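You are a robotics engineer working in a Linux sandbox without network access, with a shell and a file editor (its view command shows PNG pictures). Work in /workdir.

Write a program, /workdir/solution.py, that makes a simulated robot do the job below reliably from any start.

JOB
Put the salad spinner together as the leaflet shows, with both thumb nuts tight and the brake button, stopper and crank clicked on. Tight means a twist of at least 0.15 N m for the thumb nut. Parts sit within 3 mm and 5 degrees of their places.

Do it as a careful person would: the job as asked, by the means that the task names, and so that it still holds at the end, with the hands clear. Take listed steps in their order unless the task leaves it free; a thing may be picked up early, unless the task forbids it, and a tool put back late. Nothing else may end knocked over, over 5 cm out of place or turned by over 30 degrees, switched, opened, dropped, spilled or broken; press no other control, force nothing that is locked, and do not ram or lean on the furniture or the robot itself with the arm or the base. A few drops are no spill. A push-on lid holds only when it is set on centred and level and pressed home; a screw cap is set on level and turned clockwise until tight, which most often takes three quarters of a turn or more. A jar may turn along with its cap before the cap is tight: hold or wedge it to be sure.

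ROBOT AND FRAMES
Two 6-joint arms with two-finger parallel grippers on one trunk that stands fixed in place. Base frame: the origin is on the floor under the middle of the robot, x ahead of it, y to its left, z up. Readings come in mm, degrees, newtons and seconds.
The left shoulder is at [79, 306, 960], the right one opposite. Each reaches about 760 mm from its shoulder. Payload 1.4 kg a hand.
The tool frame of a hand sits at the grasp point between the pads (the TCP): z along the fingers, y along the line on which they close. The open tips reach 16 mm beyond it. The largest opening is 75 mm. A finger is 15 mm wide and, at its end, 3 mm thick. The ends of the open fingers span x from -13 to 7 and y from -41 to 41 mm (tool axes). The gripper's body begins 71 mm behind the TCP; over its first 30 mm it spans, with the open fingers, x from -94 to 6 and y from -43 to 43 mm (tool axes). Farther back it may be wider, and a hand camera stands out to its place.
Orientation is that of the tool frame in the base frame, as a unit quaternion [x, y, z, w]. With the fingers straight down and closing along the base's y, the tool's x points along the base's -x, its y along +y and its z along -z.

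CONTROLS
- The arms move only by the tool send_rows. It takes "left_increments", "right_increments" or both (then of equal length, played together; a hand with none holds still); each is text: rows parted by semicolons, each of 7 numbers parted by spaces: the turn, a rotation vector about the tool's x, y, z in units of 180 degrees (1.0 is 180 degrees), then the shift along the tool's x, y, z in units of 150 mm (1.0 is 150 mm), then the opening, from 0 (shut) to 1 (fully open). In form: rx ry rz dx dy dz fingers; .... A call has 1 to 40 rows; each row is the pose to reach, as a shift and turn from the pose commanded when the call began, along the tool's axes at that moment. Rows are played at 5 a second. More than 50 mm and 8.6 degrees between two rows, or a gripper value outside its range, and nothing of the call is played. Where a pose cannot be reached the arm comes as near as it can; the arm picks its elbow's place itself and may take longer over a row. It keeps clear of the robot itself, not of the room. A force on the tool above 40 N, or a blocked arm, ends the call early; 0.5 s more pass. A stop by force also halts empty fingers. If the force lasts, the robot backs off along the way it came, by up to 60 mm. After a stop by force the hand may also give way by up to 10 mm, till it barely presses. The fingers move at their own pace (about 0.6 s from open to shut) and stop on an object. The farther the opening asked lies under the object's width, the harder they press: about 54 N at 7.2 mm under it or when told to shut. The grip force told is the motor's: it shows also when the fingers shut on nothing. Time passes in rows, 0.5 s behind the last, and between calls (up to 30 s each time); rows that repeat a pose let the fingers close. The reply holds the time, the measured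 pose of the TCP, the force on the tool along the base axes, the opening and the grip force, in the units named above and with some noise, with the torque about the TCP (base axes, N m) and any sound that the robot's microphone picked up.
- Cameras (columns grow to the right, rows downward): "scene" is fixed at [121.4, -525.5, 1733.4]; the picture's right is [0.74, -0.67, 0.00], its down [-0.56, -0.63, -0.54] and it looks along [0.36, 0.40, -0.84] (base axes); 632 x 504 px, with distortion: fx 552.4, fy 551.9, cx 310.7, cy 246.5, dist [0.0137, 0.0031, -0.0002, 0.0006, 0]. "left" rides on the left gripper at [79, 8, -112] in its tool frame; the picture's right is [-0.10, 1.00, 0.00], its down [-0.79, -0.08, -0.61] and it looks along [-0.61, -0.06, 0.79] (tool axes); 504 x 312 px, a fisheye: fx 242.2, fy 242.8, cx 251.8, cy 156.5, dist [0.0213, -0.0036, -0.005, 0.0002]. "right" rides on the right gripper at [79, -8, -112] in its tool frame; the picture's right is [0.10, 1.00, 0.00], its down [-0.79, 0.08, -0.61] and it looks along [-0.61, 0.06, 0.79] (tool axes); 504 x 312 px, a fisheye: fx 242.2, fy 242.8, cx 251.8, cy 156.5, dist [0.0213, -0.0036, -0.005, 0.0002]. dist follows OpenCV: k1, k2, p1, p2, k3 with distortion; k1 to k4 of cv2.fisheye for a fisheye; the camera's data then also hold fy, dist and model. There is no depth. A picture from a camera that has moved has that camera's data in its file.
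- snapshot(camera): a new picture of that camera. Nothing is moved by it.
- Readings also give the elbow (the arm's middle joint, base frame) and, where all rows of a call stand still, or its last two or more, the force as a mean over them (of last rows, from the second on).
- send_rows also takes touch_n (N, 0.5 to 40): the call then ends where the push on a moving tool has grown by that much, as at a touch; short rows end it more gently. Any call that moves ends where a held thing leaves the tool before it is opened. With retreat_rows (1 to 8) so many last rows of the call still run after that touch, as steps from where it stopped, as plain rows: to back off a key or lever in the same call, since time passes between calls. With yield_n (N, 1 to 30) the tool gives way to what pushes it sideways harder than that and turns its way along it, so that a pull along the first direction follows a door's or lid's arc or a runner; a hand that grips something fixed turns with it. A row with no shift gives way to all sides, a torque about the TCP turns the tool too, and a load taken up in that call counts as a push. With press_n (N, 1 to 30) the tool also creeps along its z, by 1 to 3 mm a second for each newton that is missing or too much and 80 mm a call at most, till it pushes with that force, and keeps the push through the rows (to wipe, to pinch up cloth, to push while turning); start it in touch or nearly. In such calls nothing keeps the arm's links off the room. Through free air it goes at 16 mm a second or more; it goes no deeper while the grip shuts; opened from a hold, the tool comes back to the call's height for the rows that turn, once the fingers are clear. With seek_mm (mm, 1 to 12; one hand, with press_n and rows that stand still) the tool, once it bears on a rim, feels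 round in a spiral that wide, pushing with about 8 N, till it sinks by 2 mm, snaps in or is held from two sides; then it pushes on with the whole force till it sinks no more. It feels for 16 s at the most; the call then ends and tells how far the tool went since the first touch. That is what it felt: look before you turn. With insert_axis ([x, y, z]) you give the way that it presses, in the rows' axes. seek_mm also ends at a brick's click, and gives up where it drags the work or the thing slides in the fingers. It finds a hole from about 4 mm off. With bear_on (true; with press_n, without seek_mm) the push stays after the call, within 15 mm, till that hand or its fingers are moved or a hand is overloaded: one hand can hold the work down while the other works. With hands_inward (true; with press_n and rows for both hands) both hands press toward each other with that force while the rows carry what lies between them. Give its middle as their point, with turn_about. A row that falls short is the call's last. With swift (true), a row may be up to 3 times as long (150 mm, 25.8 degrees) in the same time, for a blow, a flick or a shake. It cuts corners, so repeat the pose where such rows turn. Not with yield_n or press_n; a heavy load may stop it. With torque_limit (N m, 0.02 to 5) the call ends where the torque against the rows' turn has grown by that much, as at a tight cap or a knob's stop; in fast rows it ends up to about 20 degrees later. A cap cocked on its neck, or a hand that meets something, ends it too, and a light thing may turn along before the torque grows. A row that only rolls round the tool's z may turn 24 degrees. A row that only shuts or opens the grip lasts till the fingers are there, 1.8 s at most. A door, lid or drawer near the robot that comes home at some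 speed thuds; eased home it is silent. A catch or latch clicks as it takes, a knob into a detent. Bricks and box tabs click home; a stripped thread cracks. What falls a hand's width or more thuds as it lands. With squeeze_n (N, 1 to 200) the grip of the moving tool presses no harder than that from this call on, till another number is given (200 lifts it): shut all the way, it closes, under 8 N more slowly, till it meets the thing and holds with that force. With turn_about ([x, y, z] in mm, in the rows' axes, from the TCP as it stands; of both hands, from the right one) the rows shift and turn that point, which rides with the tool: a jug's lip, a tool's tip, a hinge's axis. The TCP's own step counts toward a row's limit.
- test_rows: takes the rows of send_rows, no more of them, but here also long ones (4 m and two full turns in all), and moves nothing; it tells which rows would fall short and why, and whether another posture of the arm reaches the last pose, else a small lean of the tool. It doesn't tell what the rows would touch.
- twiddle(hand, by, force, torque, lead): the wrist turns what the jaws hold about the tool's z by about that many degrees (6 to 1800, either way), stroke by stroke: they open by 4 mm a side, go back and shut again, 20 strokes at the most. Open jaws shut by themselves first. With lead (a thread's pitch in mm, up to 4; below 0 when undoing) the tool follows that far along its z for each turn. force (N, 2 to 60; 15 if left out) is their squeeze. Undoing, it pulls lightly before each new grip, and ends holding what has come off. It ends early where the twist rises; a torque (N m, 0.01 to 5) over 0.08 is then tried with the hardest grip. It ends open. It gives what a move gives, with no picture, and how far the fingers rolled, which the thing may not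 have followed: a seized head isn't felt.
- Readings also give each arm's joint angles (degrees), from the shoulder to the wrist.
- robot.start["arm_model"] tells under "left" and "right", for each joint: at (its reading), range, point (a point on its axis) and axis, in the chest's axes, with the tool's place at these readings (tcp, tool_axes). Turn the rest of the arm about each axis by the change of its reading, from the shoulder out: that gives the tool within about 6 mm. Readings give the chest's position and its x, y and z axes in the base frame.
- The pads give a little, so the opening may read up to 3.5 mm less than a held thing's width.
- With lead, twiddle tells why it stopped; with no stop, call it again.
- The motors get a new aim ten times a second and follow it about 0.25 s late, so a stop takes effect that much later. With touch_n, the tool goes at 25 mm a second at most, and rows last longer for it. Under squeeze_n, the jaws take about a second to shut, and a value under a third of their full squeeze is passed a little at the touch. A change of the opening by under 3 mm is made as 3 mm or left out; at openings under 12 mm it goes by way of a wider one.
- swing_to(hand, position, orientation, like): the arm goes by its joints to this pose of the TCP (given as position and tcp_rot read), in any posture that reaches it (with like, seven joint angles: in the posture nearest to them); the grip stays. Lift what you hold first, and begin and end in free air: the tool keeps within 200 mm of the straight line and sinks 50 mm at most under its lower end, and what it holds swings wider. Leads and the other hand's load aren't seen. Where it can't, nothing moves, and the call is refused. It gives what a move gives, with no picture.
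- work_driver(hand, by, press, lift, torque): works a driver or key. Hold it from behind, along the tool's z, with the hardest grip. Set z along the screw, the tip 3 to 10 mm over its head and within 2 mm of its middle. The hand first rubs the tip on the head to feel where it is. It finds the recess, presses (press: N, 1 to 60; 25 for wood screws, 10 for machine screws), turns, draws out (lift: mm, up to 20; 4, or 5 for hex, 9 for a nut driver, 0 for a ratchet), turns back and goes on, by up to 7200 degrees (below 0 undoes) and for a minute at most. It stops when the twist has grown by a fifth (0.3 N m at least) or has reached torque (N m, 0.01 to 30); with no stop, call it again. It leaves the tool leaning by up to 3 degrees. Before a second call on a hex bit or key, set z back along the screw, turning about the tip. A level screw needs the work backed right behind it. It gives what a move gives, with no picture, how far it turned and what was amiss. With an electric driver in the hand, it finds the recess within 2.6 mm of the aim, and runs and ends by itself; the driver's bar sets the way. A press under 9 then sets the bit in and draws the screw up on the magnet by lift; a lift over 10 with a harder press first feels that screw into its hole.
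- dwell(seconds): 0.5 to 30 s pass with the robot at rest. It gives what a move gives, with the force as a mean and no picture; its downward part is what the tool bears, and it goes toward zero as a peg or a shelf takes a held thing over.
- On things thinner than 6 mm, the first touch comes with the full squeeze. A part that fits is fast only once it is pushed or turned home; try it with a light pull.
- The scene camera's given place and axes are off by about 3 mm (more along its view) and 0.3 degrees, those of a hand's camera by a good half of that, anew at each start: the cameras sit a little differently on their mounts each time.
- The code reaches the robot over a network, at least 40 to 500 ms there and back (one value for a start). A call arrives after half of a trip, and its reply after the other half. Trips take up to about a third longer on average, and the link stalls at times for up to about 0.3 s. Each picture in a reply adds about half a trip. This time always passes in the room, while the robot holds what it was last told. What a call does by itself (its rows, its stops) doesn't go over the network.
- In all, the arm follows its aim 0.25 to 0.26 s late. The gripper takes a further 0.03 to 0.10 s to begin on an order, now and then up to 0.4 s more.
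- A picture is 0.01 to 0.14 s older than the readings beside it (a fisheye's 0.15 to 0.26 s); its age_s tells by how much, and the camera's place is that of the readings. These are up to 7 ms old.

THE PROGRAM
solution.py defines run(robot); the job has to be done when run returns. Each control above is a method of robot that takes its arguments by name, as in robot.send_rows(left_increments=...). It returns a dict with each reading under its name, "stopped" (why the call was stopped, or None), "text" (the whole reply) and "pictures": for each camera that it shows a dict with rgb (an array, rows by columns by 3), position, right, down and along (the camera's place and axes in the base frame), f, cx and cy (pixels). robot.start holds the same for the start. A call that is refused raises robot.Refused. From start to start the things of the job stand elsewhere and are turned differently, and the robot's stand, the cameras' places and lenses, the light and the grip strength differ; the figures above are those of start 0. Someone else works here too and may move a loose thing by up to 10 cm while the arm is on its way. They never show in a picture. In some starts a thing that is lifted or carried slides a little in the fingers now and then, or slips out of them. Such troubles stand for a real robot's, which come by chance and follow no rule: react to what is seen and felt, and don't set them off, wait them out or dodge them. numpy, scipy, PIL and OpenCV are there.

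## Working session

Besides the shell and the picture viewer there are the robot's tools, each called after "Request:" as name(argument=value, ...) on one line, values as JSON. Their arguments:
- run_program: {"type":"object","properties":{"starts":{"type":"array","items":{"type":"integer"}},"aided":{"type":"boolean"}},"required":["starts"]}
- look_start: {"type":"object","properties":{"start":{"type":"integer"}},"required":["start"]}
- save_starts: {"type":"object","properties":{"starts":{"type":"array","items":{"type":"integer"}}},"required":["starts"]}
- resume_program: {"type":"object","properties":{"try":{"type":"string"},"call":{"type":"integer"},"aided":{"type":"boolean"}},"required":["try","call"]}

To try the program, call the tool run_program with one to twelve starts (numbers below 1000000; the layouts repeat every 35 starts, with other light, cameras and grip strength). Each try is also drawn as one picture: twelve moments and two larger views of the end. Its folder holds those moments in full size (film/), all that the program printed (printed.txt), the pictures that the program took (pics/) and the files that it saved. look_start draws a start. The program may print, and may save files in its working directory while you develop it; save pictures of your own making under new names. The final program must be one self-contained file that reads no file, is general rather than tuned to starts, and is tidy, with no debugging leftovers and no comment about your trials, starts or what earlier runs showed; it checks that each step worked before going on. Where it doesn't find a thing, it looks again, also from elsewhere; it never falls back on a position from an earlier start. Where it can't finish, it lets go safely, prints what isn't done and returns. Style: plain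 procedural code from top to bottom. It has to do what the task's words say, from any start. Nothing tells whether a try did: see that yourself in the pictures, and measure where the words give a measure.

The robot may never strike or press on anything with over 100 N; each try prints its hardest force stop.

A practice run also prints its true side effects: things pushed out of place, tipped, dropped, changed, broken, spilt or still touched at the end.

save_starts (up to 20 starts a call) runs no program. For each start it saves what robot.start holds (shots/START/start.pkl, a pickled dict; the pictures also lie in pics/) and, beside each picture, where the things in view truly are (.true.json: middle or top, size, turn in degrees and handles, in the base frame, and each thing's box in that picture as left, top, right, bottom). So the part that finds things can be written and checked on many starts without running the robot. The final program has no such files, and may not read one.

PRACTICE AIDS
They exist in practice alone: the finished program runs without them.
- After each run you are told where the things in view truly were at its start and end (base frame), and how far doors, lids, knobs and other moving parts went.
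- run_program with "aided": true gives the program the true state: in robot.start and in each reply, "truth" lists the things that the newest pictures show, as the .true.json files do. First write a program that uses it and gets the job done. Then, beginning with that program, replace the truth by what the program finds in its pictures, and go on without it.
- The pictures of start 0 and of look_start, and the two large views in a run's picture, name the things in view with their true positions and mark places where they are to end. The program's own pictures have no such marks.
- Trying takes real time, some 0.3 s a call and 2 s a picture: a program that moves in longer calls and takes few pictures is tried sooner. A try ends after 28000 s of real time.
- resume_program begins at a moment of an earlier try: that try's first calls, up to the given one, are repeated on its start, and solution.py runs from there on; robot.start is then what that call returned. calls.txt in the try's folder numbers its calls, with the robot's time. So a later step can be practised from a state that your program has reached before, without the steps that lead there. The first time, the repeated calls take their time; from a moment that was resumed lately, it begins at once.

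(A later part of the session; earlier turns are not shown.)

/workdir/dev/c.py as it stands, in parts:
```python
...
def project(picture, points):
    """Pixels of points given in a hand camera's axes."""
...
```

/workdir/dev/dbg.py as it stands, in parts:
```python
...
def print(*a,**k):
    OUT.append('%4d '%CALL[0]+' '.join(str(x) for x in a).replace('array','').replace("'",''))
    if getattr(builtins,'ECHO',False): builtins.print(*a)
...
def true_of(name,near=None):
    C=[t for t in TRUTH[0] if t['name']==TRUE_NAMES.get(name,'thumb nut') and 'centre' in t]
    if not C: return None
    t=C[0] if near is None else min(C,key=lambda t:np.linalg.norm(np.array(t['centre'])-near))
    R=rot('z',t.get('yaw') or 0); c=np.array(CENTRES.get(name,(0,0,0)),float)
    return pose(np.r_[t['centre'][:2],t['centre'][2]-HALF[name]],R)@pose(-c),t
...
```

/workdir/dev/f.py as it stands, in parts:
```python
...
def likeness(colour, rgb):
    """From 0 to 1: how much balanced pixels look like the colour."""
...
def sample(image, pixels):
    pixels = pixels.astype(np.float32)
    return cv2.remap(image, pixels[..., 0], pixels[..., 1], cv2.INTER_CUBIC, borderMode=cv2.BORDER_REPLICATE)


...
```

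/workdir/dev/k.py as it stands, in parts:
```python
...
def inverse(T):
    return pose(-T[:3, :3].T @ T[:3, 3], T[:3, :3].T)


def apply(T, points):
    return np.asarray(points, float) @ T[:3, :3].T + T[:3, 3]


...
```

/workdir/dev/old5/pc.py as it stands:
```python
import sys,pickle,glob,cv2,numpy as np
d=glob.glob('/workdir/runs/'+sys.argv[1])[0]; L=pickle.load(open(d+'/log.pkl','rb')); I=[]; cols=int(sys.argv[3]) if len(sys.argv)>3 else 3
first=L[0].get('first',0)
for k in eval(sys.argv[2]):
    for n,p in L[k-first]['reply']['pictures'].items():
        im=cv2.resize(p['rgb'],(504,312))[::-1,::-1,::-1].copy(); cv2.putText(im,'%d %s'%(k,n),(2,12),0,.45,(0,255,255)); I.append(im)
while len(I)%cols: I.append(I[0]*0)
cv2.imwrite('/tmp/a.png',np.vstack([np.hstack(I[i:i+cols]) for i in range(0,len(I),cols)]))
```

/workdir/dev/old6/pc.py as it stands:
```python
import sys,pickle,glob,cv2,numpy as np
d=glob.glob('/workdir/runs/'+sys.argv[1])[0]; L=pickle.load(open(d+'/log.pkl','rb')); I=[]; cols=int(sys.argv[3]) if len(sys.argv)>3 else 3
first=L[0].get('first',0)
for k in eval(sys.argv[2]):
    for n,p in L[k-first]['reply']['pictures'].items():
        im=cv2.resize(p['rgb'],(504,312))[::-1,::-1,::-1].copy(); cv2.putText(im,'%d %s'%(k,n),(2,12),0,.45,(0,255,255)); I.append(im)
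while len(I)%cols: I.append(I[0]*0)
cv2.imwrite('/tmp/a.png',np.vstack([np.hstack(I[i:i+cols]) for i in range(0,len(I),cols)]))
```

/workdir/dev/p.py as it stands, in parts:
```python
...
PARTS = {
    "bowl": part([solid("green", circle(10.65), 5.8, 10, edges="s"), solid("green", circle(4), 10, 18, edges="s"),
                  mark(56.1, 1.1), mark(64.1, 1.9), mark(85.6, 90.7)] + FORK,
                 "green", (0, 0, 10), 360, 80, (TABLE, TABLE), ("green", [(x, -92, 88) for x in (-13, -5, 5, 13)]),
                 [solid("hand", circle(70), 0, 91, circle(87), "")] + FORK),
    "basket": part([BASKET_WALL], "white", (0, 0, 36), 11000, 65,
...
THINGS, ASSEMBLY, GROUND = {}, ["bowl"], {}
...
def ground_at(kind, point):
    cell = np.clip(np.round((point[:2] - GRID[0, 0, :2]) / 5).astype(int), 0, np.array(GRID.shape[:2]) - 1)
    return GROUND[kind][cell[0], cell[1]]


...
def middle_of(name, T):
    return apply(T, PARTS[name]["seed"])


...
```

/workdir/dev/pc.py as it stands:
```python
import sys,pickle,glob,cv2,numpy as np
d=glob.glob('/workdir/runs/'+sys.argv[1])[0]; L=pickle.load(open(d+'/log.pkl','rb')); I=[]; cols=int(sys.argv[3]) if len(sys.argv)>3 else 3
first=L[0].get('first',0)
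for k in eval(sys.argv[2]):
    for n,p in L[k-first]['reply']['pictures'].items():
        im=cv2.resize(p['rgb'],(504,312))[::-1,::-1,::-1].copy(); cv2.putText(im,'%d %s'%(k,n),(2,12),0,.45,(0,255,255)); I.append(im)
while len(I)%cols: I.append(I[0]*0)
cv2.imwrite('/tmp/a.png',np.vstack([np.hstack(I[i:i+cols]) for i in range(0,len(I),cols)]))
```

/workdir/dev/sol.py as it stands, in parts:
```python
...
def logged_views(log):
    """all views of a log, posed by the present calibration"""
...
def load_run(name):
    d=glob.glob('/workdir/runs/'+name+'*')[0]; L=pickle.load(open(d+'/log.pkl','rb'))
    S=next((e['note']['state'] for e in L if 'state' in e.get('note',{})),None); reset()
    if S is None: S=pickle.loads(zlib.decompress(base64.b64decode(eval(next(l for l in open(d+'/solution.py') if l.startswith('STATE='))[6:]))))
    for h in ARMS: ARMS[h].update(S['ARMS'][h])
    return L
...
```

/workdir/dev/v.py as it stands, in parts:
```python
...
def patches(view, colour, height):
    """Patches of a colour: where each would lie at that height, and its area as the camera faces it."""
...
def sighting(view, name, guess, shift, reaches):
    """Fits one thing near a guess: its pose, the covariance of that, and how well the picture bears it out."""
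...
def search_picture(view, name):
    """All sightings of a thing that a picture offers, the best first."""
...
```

View /tmp/a.png

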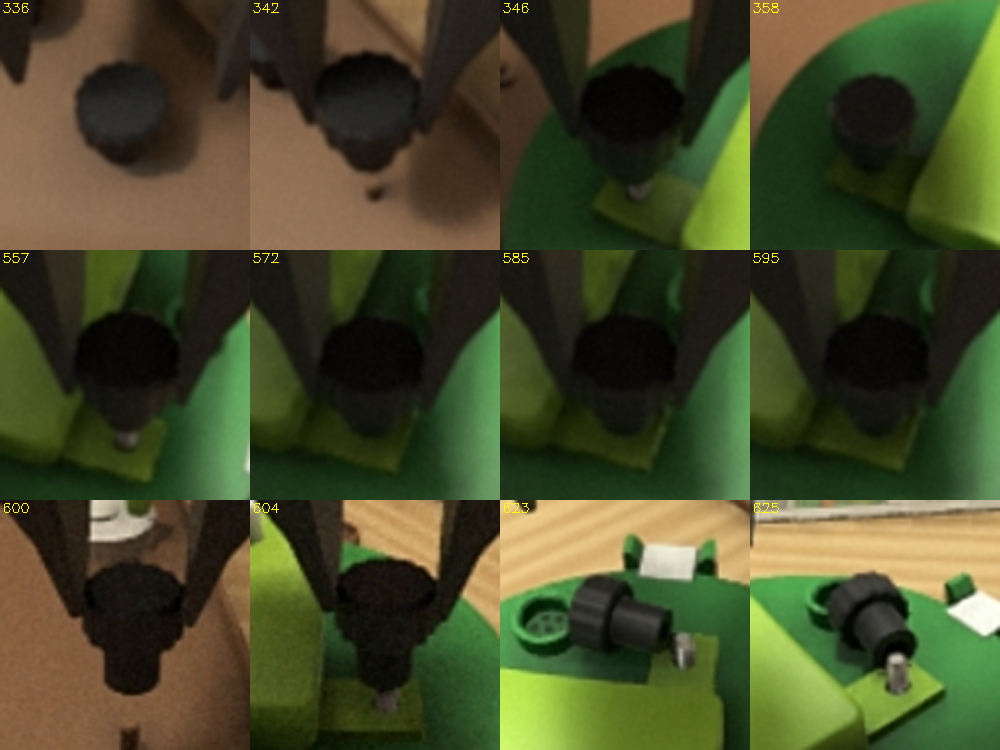

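```bash
cd /workdir/runs; awk '$1>=160 && $1<=250' 046_start252/out.txt | grep -vE "arrive" | cut -c1-200 | sed -n 1,50p; echo; awk '$1>=735 && $1<=775' 046_start250/out.txt | cut -c1-220;  awk '$1>=962 && $1<=1060' 046_start250/out.txt | grep -vE "arrive|  off "| cut -c1-220
```

```text
 160     press 4 0.0 [-1.6 -2.6  1.  -0.3 -0.1 -0.5] F [-0.4, 0.1, 2.4] 
 160   insert lid try 0 0 0 height 1.0
 166   check lid left q0.71 [-1.2 -1.4  1.3 -0.4 -0.1  1.1] R[-1.2 0.9 1.2 y1 t0]
 168   look lid left (q0.73, ([-1.3, -1.4,  1.4, -0.4,  0.1,  1.1]), E[-0.2 0.4 0.1 y-0 t0])
 168 == lid call 168 t 405.4
 170   look pinion left (q0.91, ([-0.1, -1.9, -0. ,  0. ,  0. ,  0. ]), E[0.2 0.8 0.0 y0 t0])
 170 plan pinion left cost 0.3 grip [0. 0. 3.] q [ 10.  33.  20. -62.  -1.  -9.] [-39.  45. -22. -32.   2.  12.] tilt 8
 172   pick look pinion q0.84 [ 0.8 -0.1 -0.   0.   0.  -0. ] E[1.0 0.7 -0.0 y0 t0]
 174   pick look pinion q0.77 [-0.1 -0.6 -0.   0.   0.  -0. ] E[0.7 0.1 0.3 y0 t0]
 175     off [1.6  0.68] [-4.9 -0.2  0.6 -0.4]
 176     off [0.73 0.01] [-5.  -0.4  0.7 -0.3]
 177   lowered 1 [-0.3 -0.3  0.9  0.3 -0.   0.2] [-2.7, -0.6, 0.3]
 178 trouble: the grip on the pinion is wrong
 183   look lid left (q0.73, ([ 0.1,  0.4, -0.2, -0.4,  0.1,  0. ]), E[-0.1 0.8 -0.1 y-0 t0])
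 185   look pinion left (q0.92, ([ 1.7,  5.2, -0. ,  0. ,  0. , -0. ]), E[0.7 0.3 -0.0 y10 t0])
 187   look pinion left (q0.89, ([ 0.1,  0.3, -0. ,  0. ,  0. ,  0. ]), E[0.8 0.6 -0.0 y10 t0])
 193   examine pinion 0:0.85 E[0.8 0.6 -0.0 y10 t0]
 193 plan pinion left cost 0.3 grip [0. 0. 3.] q [ 11.  34.  19. -62.  -1. -10.] [-39.  45. -22. -32.   2.  12.] tilt 8
 195   pick look pinion q0.86 [ 0.2  0.3 -0.   0.   0.   0. ] E[1.0 0.9 -0.0 y10 t0]
 197   pick look pinion q0.74 [ 0.1 -0.4 -0.   0.   0.   0. ] E[1.0 0.5 0.1 y10 t0]
 199     off [2.66 1.07] [-10.3  -0.2   1.1   0.2]
 200     off [ 1.28 -0.27] [-10.5  -0.5   1.5  -0.2]
 201   lowered 1 [-0.5 -0.2  0.8  0.2  0.1  0.1] [-0.5, -0.2, 1.6]
 202 trouble: the grip on the pinion is wrong
 207   look lid left (q0.74, ([ 0.2,  0.1, -0.2, -0.3,  0. ,  0. ]), E[0.1 0.8 -0.3 y-0 t0])
 209   look pinion left (q0.90, ([ 0.4, -7.6, -0. ,  0. ,  0. ,  0. ]), E[0.5 0.2 -0.0 y-14 t0])
 211   look pinion left (q0.89, ([ 0.4, -1.4, -0. ,  0. ,  0. ,  0. ]), E[0.9 -1.3 -0.0 y-14 t0])
 217   examine pinion 0:0.84 E[0.5 -1.3 -0.0 y80 t0]
 217 plan pinion left cost 0.3 grip [0. 0. 3.] q [ 10.  34.  20. -62.  -1.  -8.] [-39.  45. -22. -32.   2.  12.] tilt 8
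 219   pick look pinion q0.86 [ 0.   1.6 -0.   0.   0.   0. ] E[0.5 0.3 -0.0 y-14 t0]
 221   pick look pinion q0.79 [ 0.3  0.3 -0.   0.   0.   0. ] E[0.8 0.6 -0.1 y-14 t0]
 222     off [1.48 1.17] [-5.8 -0.1  0.5 -0.2]
 223     off [0.88 0.52] [-5.7 -0.4  0.6  0. ]
 225   lowered 2 [-0.5 -0.2  1.1  0.3  0.2  0. ] [-0.8, -0.3, 0.6]
 226 trouble: the grip on the pinion is wrong
 231   look lid left (q0.67, ([ 0.2,  0.5,  0.1, -0.5,  0.1,  0.1]), E[0.3 1.3 -0.2 y-0 t0])
 233   look pinion left (q0.85, ([ 0.4,  8.2, -0. , -0. ,  0. , -0. ]), E[0.4 1.0 -0.0 y6 t0])
 235   look pinion left (q0.88, ([-0. ,  0.1, -0. , -0. ,  0. ,  0. ]), E[0.4 1.1 -0.0 y6 t0])
 241   examine pinion 0:0.86 E[0.7 -1.0 -0.0 y100 t0]
 241 plan pinion left cost 0.3 grip [0. 0. 3.] q [ 11.  34.  19. -61.  -1.  -9.] [-39.  45. -22. -32.   2.  12.] tilt 8
 243   pick look pinion q0.84 [-0.1  1.3  0.   0.   0.   0. ] E[0.6 0.4 -0.0 y6 t0]
 245   pick look pinion q0.84 [ 0.2  0.8 -0.   0.   0.   0. ] E[0.9 1.1 -0.1 y6 t0]
 246     off [1.14 0.4 ] [-5.3 -0.1  0.7 -0.1]
 247     off [0.22 0.09] [-5.5 -0.3  0.9 -0.1]
 248   lowered 1 [ 0.2  0.1  0.9  0.1 -0.1  0.1] [-0.9, -0.5, 0.4]

 737   look lid right (q0.81, ([ 0.7, -1.1, -0.4,  0.3, -0. , -0.9]), E[1.5 -2.1 1.1 y-0 t0])
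 737 == second nutT call 737 t 1838.6
 739   look spring right (q0.91, ([-0.4,  1.1,  0. , -0. , -0. ,  0. ]), E[-0.1 0.7 -0.0 y0 t0])
 739 plan spring right cost 0.3 grip [ 0.  0. 15.] q [ 26.  48.  -6. -50.  -2.  -0.] [ 52.  38. -13. -33.  -3.  -5.] tilt 8
 741   pick look spring q0.91 [ 1.6 -0.4  0.   0.   0.  -0. ] E[1.5 0.4 0.0 y0 t0]
 743   pick look spring q0.91 [-0.9 -0.5 -0.   0.  -0.  -0. ] E[0.4 -0.2 0.5 y0 t0]
 744     off [ 0.7 -0.4] [-5.5 -0.2  0.7 -0.1]
 745   lowered 1 [-0.6  0.6  0.6 -0.1 -0.1  0.1] [-1.7, 0.2, 0.1]
 748   held spring q0.77  [-0.9  0.6 -0.4 -0.  -0.   0. ] gap 11.4 E[0.4 -0.4 0.1 y0 t2]
 749   !! stopped in row 6 (right hand): the held thing left the tool; the commanded pose is now the measured one None
 749 trouble: the right arm was stopped: stopped in row 6 (right hand): the held thing left the tool; the commanded pose is now the measured one
 756   look lid left (q0.85, ([-0. ,  3.1, -0.2, -0.4, -0.2,  0.4]), E[1.5 1.0 1.0 y0 t0])
 759   look spring right (q0.91, ([ -4. ,   6.4,   2.5, 104.1, -35.7, 102.7]), E[-9.7 6.3 12.5 y0 t90])
 761   look spring right (q0.91, ([ 0.9,  0.6,  0. , -0. , -0. ,  0.3]), E[-8.8 6.9 12.5 y0 t90])
 767   examine spring 90:0.66 E[-8.8 6.9 12.5 y0 t90]
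 767 plan spring right cost 55.4 grip [-4. -0. 15.] q [ 16.  65. -29. -25.  14. -54.] [ 44.  30.  41. -77. -21. 108.] tilt 70
 767   stand up spring from 90 to 90 [ 375. -163.  746.]
 769   pick look spring q0.80 [-167.5 -257.8    0.    -0.    -0.  -100.4] E[-176.3 -250.8 12.5 y0 t90]
 769 trouble: the spring isnt where it was
 775   look lid left (q0.84, ([-0.4, -0.6,  0. , -0.3, -0.1, -0.1]), E[1.1 0.4 1.0 y0 t0])
 962   look stopper right (q0.89, ([ 0.6,  0.3, -0. , -0. ,  0. , -2.2]), E[-9.9 -0.9 9.6 y0 t90])
 964   look stopper right (q0.83, ([-0.4, -0.7, -0. ,  0. ,  0. , -1.6]), E[-10.3 -1.5 9.6 y0 t90])
 970   examine stopper 90:0.75 E[-10.0 -0.1 9.6 y0 t90]
 970 plan stopper right cost 26.9 grip [-5. -0. 14.] q [  5.  63. -18. -14.   1.  -5.] [   7.   21.   67. -134.   -7.   -4.] tilt 58
 970   stand up stopper from 90 to 12 [ 387. -280.  744.]
 972   pick look stopper q0.68 [   9.6   -0.7  -10.6 -126.5    1.6 -126.5] E[-0.5 -0.8 -1.0 y0 t90]
 972 trouble: the stopper isnt where it was
 978   look lid left (q0.80, ([ 0.5,  3.5,  0.2, -0.6, -0.3, -0.3]), E[1.1 1.2 0.8 y-1 t0])
 981   look stopper right (q0.67, ([ 1. , -1.1,  0. ,  0. , -0. ,  0. ]), E[0.5 -1.9 -1.0 y0 t90])
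 981 plan stopper right cost 0.3 grip [ 0.  0. 10.] q [  8.  26.  35. -68.  -2.  -1.] [ 39.  41. -16. -33.   1.  19.] tilt 8
 983   pick look stopper q0.61 [-0.1 -0.9 -0.   0.   0.   0. ] E[0.4 -2.8 -1.0 y0 t90]
 985   pick look stopper q0.62 [ 0.3  0.8 -0.   0.   0.   0. ] E[0.7 -2.0 -1.1 y0 t90]
 987   lowered 1 [-0.9 -0.5  0.1 -0.1  0.2 -0.1] [-0.8, -0.3, 1.2]
 988 trouble: the grip on the stopper is wrong
 994   look lid left (q0.88, ([-0.4, -0.3, -0.2, -0.6, -0.2,  0. ]), E[0.6 0.9 0.5 y-1 t0])
 997   look stopper right (q0.81, ([ -13.7,   11.1,   10.6, -123.9,   -6.8, -123.8]), E[-10.4 -2.2 9.6 y0 t90])
 999   look stopper right (q0.91, ([-0.1, -1.3, -0. , -0. ,  0. ,  0.6]), E[-10.4 -3.5 9.6 y0 t90])
1001   look stopper right (q0.76, ([-0.3,  1.3, -0. , -0. ,  0. ,  0.5]), E[-10.8 -2.2 9.6 y0 t90])
1007   examine stopper 90:0.74 0:0.58 E[-10.8 -2.2 9.6 y0 t90]
1007 plan stopper right cost 27.0 grip [-5.  0. 14.] q [  9.  63. -18. -13.  -1.  -1.] [   7.   21.   67. -134.   -7.   -4.] tilt 58
1007   stand up stopper from 90 to 12 [ 387. -280.  744.]
1009   pick look stopper q0.62 [-2.2  0.5  0.   0.  -0.  -1.8] E[-12.9 -1.8 9.6 y0 t90]
1011 trouble: the stopper isnt where it was
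1017   look lid left (q0.84, ([-0.3,  0.1,  0.3, -0.5, -0.4,  0. ]), E[0.4 0.9 0.8 y-1 t0])
1020   look stopper right (q0.79, ([ 1.8, -0.2,  0. , -0. ,  0. , -0.8]), E[-11.1 -2.0 9.8 y0 t90])
1022   look stopper right (q0.74, ([ 0.1,  0. , -0. , -0. ,  0. , -0.1]), E[-11.0 -2.0 9.8 y0 t90])
1028   examine stopper 90:0.72 180:0.57 E[-11.0 -2.0 9.8 y0 t90]
1028 plan stopper right cost 26.9 grip [-5.  0. 14.] q [  9.  63. -17. -14.  -0.  -2.] [   7.   21.   67. -134.   -7.   -4.] tilt 58
1028   stand up stopper from 90 to 12 [ 387. -280.  744.]
1030   pick look stopper q0.68 [-1.7 -0.5  0.  -0.  -0.   1.1] E[-12.8 -2.5 9.8 y0 t90]
1032   pick look stopper q0.63 [ 11.8   1.5 -10.9 124.2   6.4 124.2] E[-1.0 -1.0 -1.0 y0 t90]
1032 trouble: the stopper isnt where it was
1038   look lid left (q0.85, ([ 0.5,  0.4, -0.2, -0.6, -0.4,  0. ]), E[0.9 1.4 0.6 y-0 t0])
1041   look stopper right (q0.56, ([ 0.4, -0.2,  0. ,  0. ,  0. , -0. ]), E[-0.6 -1.2 -1.0 y0 t90])
1043   look stopper right (q0.69, ([-0., -0.,  0.,  0.,  0.,  0.]), E[-0.6 -1.2 -1.0 y0 t90])
1049   examine stopper 90:0.77 180:0.61 0:0.59 E[-10.9 -1.7 9.6 y0 t90]
1049 plan stopper right cost 27.0 grip [-5.  0. 14.] q [ 10.  63. -18. -13.  -1.  -1.] [   7.   21.   67. -134.   -7.   -4.] tilt 58
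1049   stand up stopper from 90 to 12 [ 387. -280.  744.]
1051   pick look stopper q0.61 [-2.  -0.   0.   0.  -0.  -1.8] E[-12.9 -1.8 9.6 y0 t90]
1053   pick look stopper q0.60 [ 0.8 -0.8  0.  -0.  -0.  -0.5] E[-12.1 -2.6 9.7 y0 t90]
1056   lowered 2 [-0.5 -0.8 -0.7 -0.3  0.3  0.2] [1.1, -0.3, 0.6]
1059   held stopper q0.48  [-0.7 -0.7  0.1  0.  -0.2  0. ] gap 20.5 E[-12.1 -1.9 9.9 y0 t92]
```

```bash
cd /workdir/runs; awk '$1>=775 && $1<=962' 046_start250/out.txt | grep -vE "arrive|  off "| cut -c1-200 | head -90; awk '$1>=248 && $1<=256' 046_start252/out.txt | cut -c1-200; cd ../dev; python3 - <<'E'
import pickle
L=pickle.load(open('/workdir/runs/046_start252/log.pkl','rb'))
print([(k,L[k]['reply']['left_finger_gap']) for k in (178,202,226,249)])
E
grep -h "held pinion" ../runs/04[0156]*/out.txt | grep -oE "gap [0-9.]+" | sort | uniq -c | awk '{printf "%s:%s ",$3,$1}'; echo; for n in "idler gear" "drive gear" "spring" "button" "stopper" "crank" "first nut" "cover" "lid" "basket"; do echo -n "$n: "; grep -h "held $n" ../runs/04[0156]*/out.txt | grep -oE "gap [0-9.]+" | awk '{print $2}' | sort -n | awk '{a[NR]=$1} END{print a[1],a[int(NR/10)],a[int(NR/2)],a[NR]}'; done
```

```text
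 775   look lid left (q0.84, ([-0.4, -0.6,  0. , -0.3, -0.1, -0.1]), E[1.1 0.4 1.0 y0 t0])
 778   look spring right (q0.76, ([-14.6, 252.2,   4. ,   0. ,  -0. ,  20.3]), E[-190.8 1.4 16.5 y0 t90])
 780   look spring right (q0.68, ([181.8,   3.2,  -4. ,  -0. ,  -0. ,  99.8]), E[-9.0 4.6 12.5 y0 t90])
 782   look spring right (q0.58, ([-1.9, -2.1, -0. ,  0. ,  0. , -0.7]), E[-10.9 2.5 12.5 y0 t90])
 784   look spring right (q0.61, ([-1.8, -0.1, -0. ,  0. ,  0. , -0.4]), E[-12.7 2.5 12.5 y0 t90])
 790   examine spring 90:0.77 90:0.77 E[10.2 -9.0 12.5 y0 t90]
 790 plan spring right cost 44.8 grip [-4. -0. 15.] q [ 19.  58. -19. -34.   8. -58.] [ 21.  49.   1. -38.   2. -20.] tilt 102
 790   stand up spring from 90 to 90 [ 376. -160.  746.]
 792   pick look spring q0.61 [-1.3 -1.3 -0.  -0.  -0.   0.3] E[8.9 -10.2 12.5 y0 t90]
 794   pick look spring q0.58 [-0.2 -0.6  0.   0.   0.   0.1] E[8.7 -10.9 12.4 y0 t90]
 798   lowered 3 [-1.1 -0.4 -0.7 -0.5 -0.   0.1] [-1.3, -0.3, 0.0]
 801   held spring q0.53  [ 0.3 -2.   0.7  0.   0.   0. ] gap 11.4 E[11.4 -10.6 14.2 y0 t89]
 804     press 0 4.0 [-0.6  1.   3.8  0.1 -0.2 -0.1] F [-1.0, 0.2, 0.1] 
 805     press 0 3.8 [ 1.5  2.4  1.7  0.2 -0.4  0. ] F [-0.3, 0.2, -0.3] 
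 806     press 0 1.7 [ 1.9  0.4  1.5  0.3 -0.4  0.1] F [-1.4, 0.4, 0.8] 
 807     press 2 1.5 [ 5.6  2.2  1.6  0.4 -1.2 -0.1] F [0.9, 0.6, 0.7] 
 812   look spring right (q0.83, ([ 4.5,  4.1,  0. ,  0. ,  0. , -0.9]), E[12.5 0.1 13.5 y0 t90])
 818   examine spring 90:0.85 90:0.85 0:0.51 E[-12.6 -1.5 13.5 y0 t90]
 818 plan spring right cost 55.4 grip [-4.  0. 15.] q [ 22.  44.   8. -48.  -1. -22.] [ 23.  30.  31. -62.  -6.  98.] tilt 86
 818   stand up spring from 90 to 90 [ 393. -245.  750.]
 820   pick look spring q0.73 [-1.5  0.6 -0.   0.   0.   0.2] E[-14.1 -1.0 13.5 y0 t90]
 822   pick look spring q0.68 [-0.3 -0.5 -0.  -0.   0.  -0.1] E[-14.2 -1.5 13.1 y0 t90]
 826   lowered 2 [-1.1 -0.  -1.6  0.   0.3  0.4] [-1.5, -0.7, -0.2]
 829   held spring q0.56  [ 1.  -1.7  0.3 -0.  -0.  -0. ] gap 11.5 E[-12.3 -2.0 13.5 y0 t88]
 832     press 0 4.0 [ 4.1  1.4 10.3 -0.1 -0.8  0.1] F [0.5, -0.1, 0.1] 
 833     press 2 4.0 [ 3.9  1.7  9.4  0.2 -0.5  0. ] F [0.1, -0.7, 3.0] 
 838   look spring right (q0.63, ([ 4.9, -0.5,  0. ,  0. ,  0. , -0.7]), E[7.9 -11.7 12.5 y0 t90])
 844   examine spring 90:0.67 90:0.67 90:0.67 90:0.67 E[7.9 -11.7 12.5 y0 t90]
 844 plan spring right cost 18.9 grip [-4. -0. 15.] q [ 28.  33.  31. -65. -46. -88.] [-11.  58.  -6. -26.  24. -42.] tilt 46
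 844   stand up spring from 90 to 10 [ 391. -262.  745.]
 846   pick look spring q0.86 [ 0.  -1.1  0.   0.   0.  -0.1] E[7.9 -12.8 12.5 y0 t90]
 848   pick look spring q0.88 [ 0.3  0.3 -0.  -0.  -0.   0.1] E[7.8 -11.9 12.9 y0 t90]
 852   lowered 1 [ 0.5  1.4  1.1  0.2 -0.1  0.2] [-0.1, -0.1, 0.9]
 855   held spring q0.85  [ 1.   0.2  1.2  0.   0.  -0. ] gap 13.6 E[6.5 -12.0 13.3 y0 t91]
 858     press 0 4.0 [-0.1  0.6  0.9  0.3  0.2 -0.2] F [1.3, 0.2, -0.7] 
 859     press 0 0.9 [ 4.2  0.1  0.9  0.  -0.6 -0.1] F [1.4, 0.2, -0.6] 
 860     press 2 0.9 [ 2.4 -0.6 -0.1 -0.2 -0.3 -0. ] F [0.3, 0.2, 0.8] 
 865   look spring right (q0.88, ([  -9.1,   19.2,    5.4,  -57.9,  100.1, -137.8]), E[-7.0 10.2 12.5 y0 t90])
 871   examine spring 90:0.77 E[-7.0 10.2 12.5 y0 t90]
 871 plan spring right cost 9.3 grip [-4.  0. 15.] q [-10.  58.  -4. -29.  25. -43.] [  11.   19.   65. -127.  -10.   -7.] tilt 54
 871   stand up spring from 90 to 10 [ 388. -260.  745.]
 873   pick look spring q0.51 [-3.5 -1.3 -0.  -0.   0.  -0.6] E[-10.5 8.9 12.5 y0 t90]
 875   pick look spring q0.58 [1.5 0.1 0.  0.  0.  0.2] E[-9.0 9.0 12.5 y0 t90]
 879   lowered 2 [-1.8 -0.3 -0.6 -0.1  0.5  0.2] [-1.6, 0.7, 2.0]
 882   held spring q0.41  [-1.5 -0.4 -0.   0.   0.  -0. ] gap 11.5 E[-5.3 10.9 13.9 y0 t91]
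 885     press 0 3.6 [ 5.3 -0.5  2.5  0.2 -1.  -0.2] F [0.0, 0.3, 0.1] 
 886     press 2 2.5 [ 1.4 -0.4  1.1  0.1  0.  -0.1] F [1.2, 0.8, 1.0] 
 891   look spring right (q0.91, ([-2.5, -2.5, -0. ,  0. , -0. , -0. ]), E[-3.8 -0.5 1.1 y0 t0])
 897   examine spring 0:0.91 0:0.91 0:0.91 0:0.91 0:0.91 0:0.91 10:0.75 E[-0.6 -0.9 -0.0 y0 t0]
 897 plan spring right cost 0.0 grip [ 0.  0. 15.] q [  7.  37.  15. -51.  -2.  -0.] [ 53.  36.  -9. -37.  -2.   5.] tilt 10
 899   pick look spring q0.83 [-3.2 -0.6 -0.   0.  -0.  -0. ] E[-3.7 -1.5 -0.0 y0 t0]
 901   pick look spring q0.58 [ 2.7  0.2  0.  -0.   0.   0. ] E[-0.6 -1.1 -1.1 y0 t0]
 903   lowered 1 [-1.6  0.7 -0.5  0.1  0.4 -0.2] [-1.8, 0.8, 0.9]
 906   held spring q0.65  [ 0.9  0.3  0.5 -0.   0.   0. ] gap 11.4 E[0.3 -1.7 0.5 y0 t1]
 908   held spring q0.65  [-0.9  0.  -0.3  0.  -0.  -0. ] gap 11.4 E[2.6 -0.6 2.8 y0 t9]
 908   base lid (q0.83, ([ 0.7, -2.8,  0.6,  0.4, -0. , -0.4]), E[1.8 -2.4 1.6 y-0 t0])
 910   held spring q0.68  [-0.1 -1.  -0.7  0.  -0.   0. ] gap 11.4 E[1.6 -0.4 1.4 y0 t9]
 910   base lid (q0.86, ([-0.3,  0.4, -0.4,  0.5, -0.1,  0.1]), E[1.5 -2.0 1.2 y-0 t0])
 914   lowered 2 [-0.4 -0.7 -3.8 -0.4  0.2  0. ] [-1.9, -1.6, -0.3]
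 915     press 0 4.0 [-1.4 -1.   6.2 -0.3  0.2  0.2] F [-0.3, 0.3, 0.2] 
 916     press 0 4.0 [-0.6 -1.1  4.1 -0.1  0.   0.1] F [0.6, 0.6, 0.3] 
 917     press 0 4.0 [-0.5 -0.8  2.4 -0.1  0.1 -0.1] F [0.0, 0.7, 0.6] 
 918     press 0 2.4 [ 0.  -0.7  2.  -0.1  0.1 -0.1] F [0.4, 0.5, 1.5] 
 919     press 1 2.0 [ 0.  -0.9  1.4 -0.1  0.1 -0.1] F [-1.4, 0.6, 1.4] 
 919   insert spring try 0 0 0 height 1.4
 925   base lid (q0.85, ([ 0.2,  3.4, -0.3, -0.6, -0.2,  0.7]), E[0.8 1.4 0.9 y-0 t0])
 925   check spring left q0.76 [-0.7  0.2 -0.  -0.  -0.   0. ] R[-0.3 -0.8 -3.0 y14 t0]
 925 == spring call 925 t 2280.7
 928   look button right (q0.87, ([ 16.8, -69.2,   0. ,  -0. ,  -0. ,  -0. ]), E[-0.4 -0.2 0.5 y0 t0])
 930   look button right (q0.86, ([-0.2, -1.7, -0. ,  0. ,  0. ,  0. ]), E[-0.5 -1.9 0.5 y0 t0])
 930 plan button right cost 0.4 grip [0. 0. 9.] q [-20.  34.  21. -62.  -4. -14.] [ 52.  39. -14. -33.  -5. -20.] tilt 8
 932   pick look button q0.89 [ 0.5  2.6  0.  -0.   0.   0. ] E[-0.0 0.7 0.5 y0 t0]
 934   pick look button q0.85 [-0.1  0.1  0.  -0.  -0.   0. ] E[0.0 0.8 0.2 y0 t0]
 937   lowered 1 [ 0.3  0.3  0.2  0.7 -0.3 -0. ] [-0.5, 1.1, 0.8]
 940   held button q0.91  [ 0.8  0.4  0.3 -0.7 -0.7  0. ] gap 26.7 E[0.6 0.5 -0.1 y0 t1]
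 942   held button q0.71  [-0.2  0.2 -0.   0.2  0.6 -0. ] gap 26.7 E[1.0 -1.7 2.0 y0 t1]
 942   base lid (q0.81, ([ 0. , -3.5,  0.3,  0.4, -0.6,  0. ]), E[0.9 -2.1 1.0 y-0 t0])
 944   held button q0.76  [-0.   0.   0.   0.5 -0.2 -0. ] gap 26.7 E[0.6 -2.2 2.2 y0 t1]
 944   base lid (q0.83, ([-0.1, -0.1,  0.6,  0.4, -0.6,  0. ]), E[0.6 -2.3 1.1 y-0 t0])
 951   lowered 3 [-1.7 -0.6 -8.2 -0.5  0.9  0. ] [-1.2, -1.3, 2.3]
 952   !! None snap
 952     press 0 1.8 [-1.2  0.8  1.2 -0.1  0.5  0.2] F [0.3, 0.8, -0.7] snap
 953     press 2 1.2 [-0.6  0.8  0.7  0.   0.5 -0.1] F [0.3, 0.4, 0.0] snap
 954     press 4 0.0 [-0.6  0.8  0.5  0.   0.5 -0.2] F [-0.4, -0.1, 3.5] snap
 954   insert button try 0 0 0 height 0.5
 955     press 0 0.0 [-0.5  1.   1.   0.1  0.4 -0.2] F [0.1, 0.9, 0.6] snap
 958 == button call 958 t 2358.7
 960   look stopper right (q0.75, ([ -26.4,  143. ,   10.6, -126.3,   -2.2, -126.3]), E[-10.6 -1.2 9.6 y0 t90])
 962   look stopper right (q0.89, ([ 0.6,  0.3, -0. , -0. ,  0. , -2.2]), E[-9.9 -0.9 9.6 y0 t90])
 248   lowered 1 [ 0.2  0.1  0.9  0.1 -0.1  0.1] [-0.9, -0.5, 0.4]
 251   held pinion q0.78  [ 0.5 -0.7  0.4  0.1  0.8 -0. ] gap 18.7 E[-0.2 0.6 1.3 y0 t1]
 253   held pinion q0.81  [ 0.   0.2 -0.1  0.3  0.2 -0. ] gap 18.7 E[-0.0 2.8 3.0 y1 t1]
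 253   base lid (q0.68, ([ 0.2,  0. , -0. , -0.3,  0.2,  0.2]), E[0.5 1.4 -0.2 y0 t0])
 255   held pinion q0.80  [-0.  -0.1  0.1 -0.  -0.3 -0. ] gap 18.7 E[-0.7 2.1 3.2 y1 t1]
 255   base lid (q0.85, ([-0.1, -0.6,  0.5, -0.3,  0.1,  0. ]), E[0.4 0.7 0.3 y0 t0])
[(178, 0.0), (202, 0.0), (226, 0.0), (249, 18.7)]
18.3:3 18.4:3 18.5:18 18.6:41 18.7:47 18.8:24 18.9:10 
idler gear: 17.0 17.0 17.3 17.6
drive gear: 8.1 8.2 8.4 8.6
spring: 11.1 11.2 11.4 13.6
button: 26.1 26.3 27.0 27.4
stopper: 20.2 20.2 20.4 20.7
crank: 48.9 49.0 50.2 50.9
first nut: 23.1 23.2 23.4 23.5
cover: 18.6 18.8 55.1 55.4
lid: 20.2 20.3 20.7 21.3
basket: 20.2 20.4 20.6 20.9
```

```bash
cd /workdir/dev; python3 - <<'E'
import pickle
L=pickle.load(open('/workdir/runs/046_start250/log.pkl','rb'))
last={}
for k in range(735,965):
    for t in L[k]['reply'].get('truth',[]) if L[k]['reply'].get('pictures') else []:
        if t['name'] in('second spinner tray','rinse stopper','brake button','crank wheel') and 'centre' in t:
            v=(tuple(round(x) for x in t['centre']),round(t.get('yaw') or 0),round(t.get('tilt') or 0))
            if t['name'] not in last or max(abs(a-b) for a,b in zip(v[0],last[t['name']][0]))>1: print(k,t['name'],v); last[t['name']]=v
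for k in range(822,838): r=L[k]['reply']; print(k,L[k]['name'],r.get('right_position'),r.get('right_force'),r.get('heard'))
E
python3 pc.py 046_start250 "[818,822,829,838,844,848]" 3
```

```text
737 crank wheel ((554, -448, 761), -91, 0)
737 brake button ((371, -350, 754), -91, 0)
737 rinse stopper ((370, -407, 754), -91, 0)
737 second spinner tray ((471, -346, 747), -91, 0)
855 crank wheel ((556, -440, 768), -89, 6)
855 brake button ((369, -349, 785), -88, 6)
855 rinse stopper ((371, -406, 781), -88, 6)
855 second spinner tray ((468, -340, 768), -89, 6)
865 crank wheel ((548, -420, 761), -73, 0)
865 brake button ((389, -420, 754), -116, 0)
865 rinse stopper ((358, -265, 755), -96, 90)
865 second spinner tray ((432, -341, 747), -74, 0)
882 rinse stopper ((355, -264, 755), -92, 90)
940 brake button ((384, -417, 797), -115, 1)
942 brake button ((317, 31, 902), -48, 1)
944 brake button ((317, 28, 874), -47, 1)
960 brake button ((319, 28, 854), -48, 0)
822 snapshot None None None
823 send_rows [373.7, -156.7, 763.4] [1.5, 1.7, 0.3] None
824 send_rows [373.3, -155.0, 763.6] [0.5, 0.1, 0.3] None
825 send_rows [371.4, -155.5, 760.6] [-0.7, -0.3, 1.4] None
826 send_rows [370.0, -155.8, 756.8] [-1.5, -0.7, -0.2] None
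827 send_rows [369.7, -156.2, 756.2] [-2.0, -1.8, 0.7] None
828 send_rows [366.9, -157.8, 799.6] [0.4, 0.7, -1.0] None
829 snapshot None None None
830 send_rows [383.1, -233.1, 809.5] [0.1, 0.0, -0.5] None
831 send_rows [383.9, -233.3, 771.9] [-0.3, 0.7, 2.7] None
832 send_rows [391.5, -230.3, 772.8] [0.5, -0.1, 0.1] None
833 send_rows [391.3, -230.1, 772.1] [0.1, -0.7, 3.0] None
834 send_rows [391.6, -230.2, 772.5] [-0.1, 0.1, 0.6] None
835 send_rows [391.9, -230.2, 772.5] [-0.2, -0.3, 0.7] None
836 send_rows [393.2, -230.6, 818.7] [-0.5, -0.7, 1.3] None
837 send_rows [369.8, -229.3, 841.6] [-0.2, 1.0, -0.5] None
```

View /tmp/a.png

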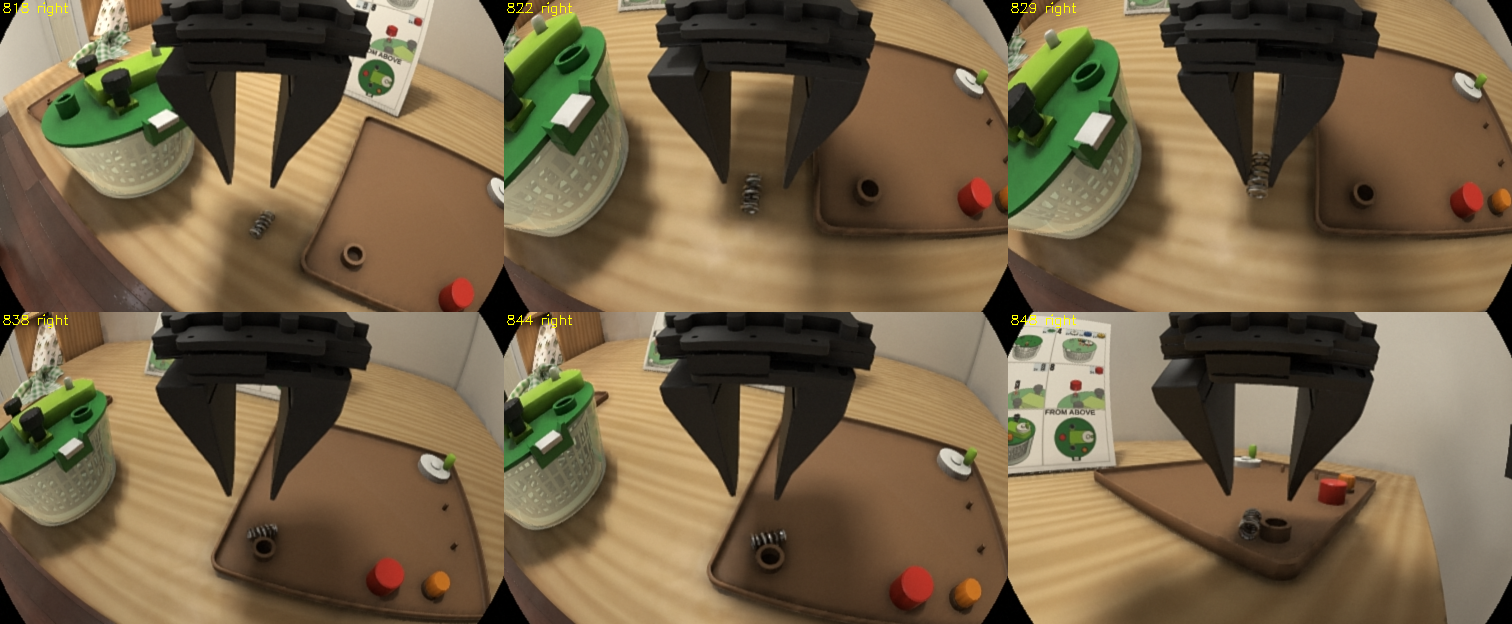

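```bash
cd /workdir/dev; cat > t92.py <<'E'
from sol import *
L=load_run(sys.argv[1]); name=sys.argv[2]; last=int(sys.argv[3])
S=next(e['note']['state'] for e in L if 'state' in e.get('note',{}))
THINGS.update(S['THINGS']); GROUND.update(S['GROUND']); THINGS.pop(name,None)
for v in logged_views(L):
    if v['call']>last: break
    TRUTH[0]=v['truth']; r=true_of(name)
    if not r: continue
    T=r[0]; c=project(v['picture'],apply(inverse(v['camera']),middle_of(name,T))); d=np.linalg.norm(T[:3,3]-v['camera'][:3,3])
    if not(20<c[0]<484 and 10<c[1]<260) or d>430: continue
    s=sighting(v,name,T,6,(6,4,3,2,2))
    P=[(p.round(),round(a/PARTS[name]['area'],2)) for p,a in patches(v,PARTS[name]['colour'],T[2,3]+PARTS[name]['seed'][2]) if a>0.1*PARTS[name]['area'] and math.dist(p[:2],T[:2,3])<40]
    f=search_picture(v,name)
    print(v['call'],v['side'],c.round(),'d%.0f'%d,'q%.2f'%s['quality'],P,[round(x['quality'],2) for x in f],'known',ground_at('known',T[:3,3]),'tray',ground_at('tray',T[:3,3]))
E
python3 t92.py 046_start249 pinion 140
```

```text
31 left [283.  69.] d384 q0.81 [(array([426., 336., 755.]), 0.22), (array([437., 339., 755.]), 0.13)] [] known True tray True
47 left [433.  65.] d336 q0.75 [(array([435., 333., 755.]), 0.31)] [] known True tray True
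63 left [256.  76.] d387 q0.66 [(array([426., 338., 755.]), 0.2)] [] known True tray True
71 left [299. 167.] d395 q0.76 [(array([425., 336., 755.]), 0.25), (array([435., 338., 755.]), 0.11)] [] known True tray True
75 left [185.  50.] d349 q0.72 [(array([424., 343., 755.]), 0.16)] [] known True tray True
95 left [261.  77.] d387 q0.71 [(array([425., 339., 755.]), 0.18), (array([436., 339., 755.]), 0.1)] [] known True tray True
103 left [311. 163.] d395 q0.82 [] [] known True tray True
105 left [442.  45.] d430 q0.80 [(array([431., 336., 755.]), 0.44), (array([438., 344., 755.]), 0.11)] [] known True tray True
107 left [140.  45.] d364 q0.83 [(array([428., 343., 755.]), 0.19), (array([437., 338., 755.]), 0.11)] [] known True tray True
127 left [269.  74.] d386 q0.72 [(array([426., 337., 755.]), 0.18)] [] known True tray True
135 left [305. 165.] d395 q0.95 [(array([430., 333., 755.]), 0.48)] [0.91] known True tray True
137 left [260.  91.] d197 q0.81 [(array([436., 338., 755.]), 1.1)] [0.76] known True tray True
139 left [257.  86.] d194 q0.86 [(array([437., 339., 755.]), 1.08)] [0.84] known True tray True
```

```bash
cd /workdir/dev; cat > t93.py <<'E'
from sol import *
import glob
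# colour of the parts' interiors in survey views, per run
def chroma(v,T,name):
    pts=apply(T,{'pinion':[(8*math.cos(a),8*math.sin(a),10) for a in np.arange(0,6.28,.5)]}[name])
    px=project(v['picture'],apply(inverse(v['camera']),pts)); s=sample(cv2.GaussianBlur(v['image'],(0,0),.8),px[None])[0]
    l=np.log(s+8); raw=sample(v['picture']['rgb'].astype(np.float32),px[None])[0]
    return np.median(l[:,0]-l[:,1]),np.median(l[:,2]-l[:,1]),np.median(likeness('yellow',s)),np.median(raw,0)
for d in sorted(glob.glob('/workdir/runs/04[56]_start*')):
    L=load_run(d.split('/')[-1]); R=[]
    for v in logged_views(L[:60]):
        TRUTH[0]=v['truth']; r=true_of('pinion')
        if not r: continue
        T=r[0]; c=project(v['picture'],apply(inverse(v['camera']),T[:3,3])); dd=np.linalg.norm(T[:3,3]-v['camera'][:3,3])
        if 20<c[0]<484 and 10<c[1]<110 and dd<430: R.append(chroma(v,T,'pinion'))
    print(d[-12:],' | '.join('%.2f %.2f L%.2f %s'%(a,b,c,e.round()) for a,b,c,e in R[:3]))
E
python3 t93.py
```

```text
045_start232 0.12 -0.94 L0.99 [212. 184.  67.] | 0.20 -1.17 L0.85 [172. 139.  34.]
045_start233 0.18 -1.03 L0.92 [184. 143.  40.] | 0.14 -0.96 L0.98 [251. 202.  65.]
045_start234 0.16 -1.16 L0.98 [231. 196.  51.] | 0.10 -0.91 L0.99 [231. 207.  80.]
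045_start235 0.04 -1.01 L0.77 [255. 241.  78.] | 0.07 -0.91 L0.90 [252. 229.  84.]
045_start236 0.12 -0.95 L1.00 [255. 218.  77.]
045_start237 0.02 -0.57 L0.29 [250. 235. 129.] | 0.07 -0.85 L0.92 [232. 200.  76.]
045_start238 0.06 -0.90 L0.90 [234. 214.  79.] | 0.04 -0.83 L0.80 [255. 242.  94.]
045_start239 0.07 -0.56 L0.25 [249. 223. 121.] | 0.03 -0.95 L0.71 [255. 239.  82.]
045_start240 0.15 -1.25 L1.00 [215. 180.  42.] | 0.08 -0.76 L0.97 [244. 222.  96.]
045_start241 -0.03 -0.65 L0.41 [255. 256. 123.] | -0.06 -0.56 L0.11 [255. 255. 133.] | -0.02 -0.70 L0.51 [256. 255. 117.]
045_start242 0.10 -0.75 L1.00 [249. 214.  94.] | 0.11 -0.94 L1.00 [243. 206.  70.]
045_start243 0.10 -0.89 L0.99 [236. 202.  70.]
046_start244 0.06 -0.81 L0.90 [218. 198.  84.] | 0.05 -0.77 L0.86 [210. 192.  82.]
046_start245 0.18 -0.85 L0.81 [205. 167.  62.] | 0.17 -1.11 L0.95 [242. 200.  58.] | 0.14 -0.99 L0.99 [242. 203.  66.]
046_start246 0.16 -0.96 L0.93 [215. 175.  54.] | 0.05 -0.83 L0.89 [255. 238.  88.]
046_start247 -0.03 -0.42 L0.01 [251. 245. 148.] | -0.02 -0.48 L0.04 [254. 245. 137.]
046_start248 0.16 -1.00 L0.94 [237. 186.  56.] | 0.07 -0.72 L0.95 [255. 223.  98.]
046_start249 0.01 -0.58 L0.31 [240. 220. 112.] | -0.04 -0.52 L0.10 [255. 240. 125.]
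046_start250 0.19 -1.13 L0.85 [178. 137.  34.] | 0.09 -0.91 L0.98 [255. 221.  75.]
046_start251 0.15 -0.92 L0.96 [198. 164.  57.] | 0.13 -0.90 L0.99 [207. 176.  66.]
046_start252 0.15 -0.87 L0.95 [231. 191.  68.] | 0.11 -0.90 L1.00 [226. 196.  69.]
046_start253 0.10 -0.87 L0.99 [256. 226.  86.]
046_start254 0.14 -0.99 L0.99 [238. 191.  57.]
046_start255 0.10 -1.02 L0.97 [256. 219.  64.] | 0.09 -0.90 L0.97 [242. 211.  72.]
```

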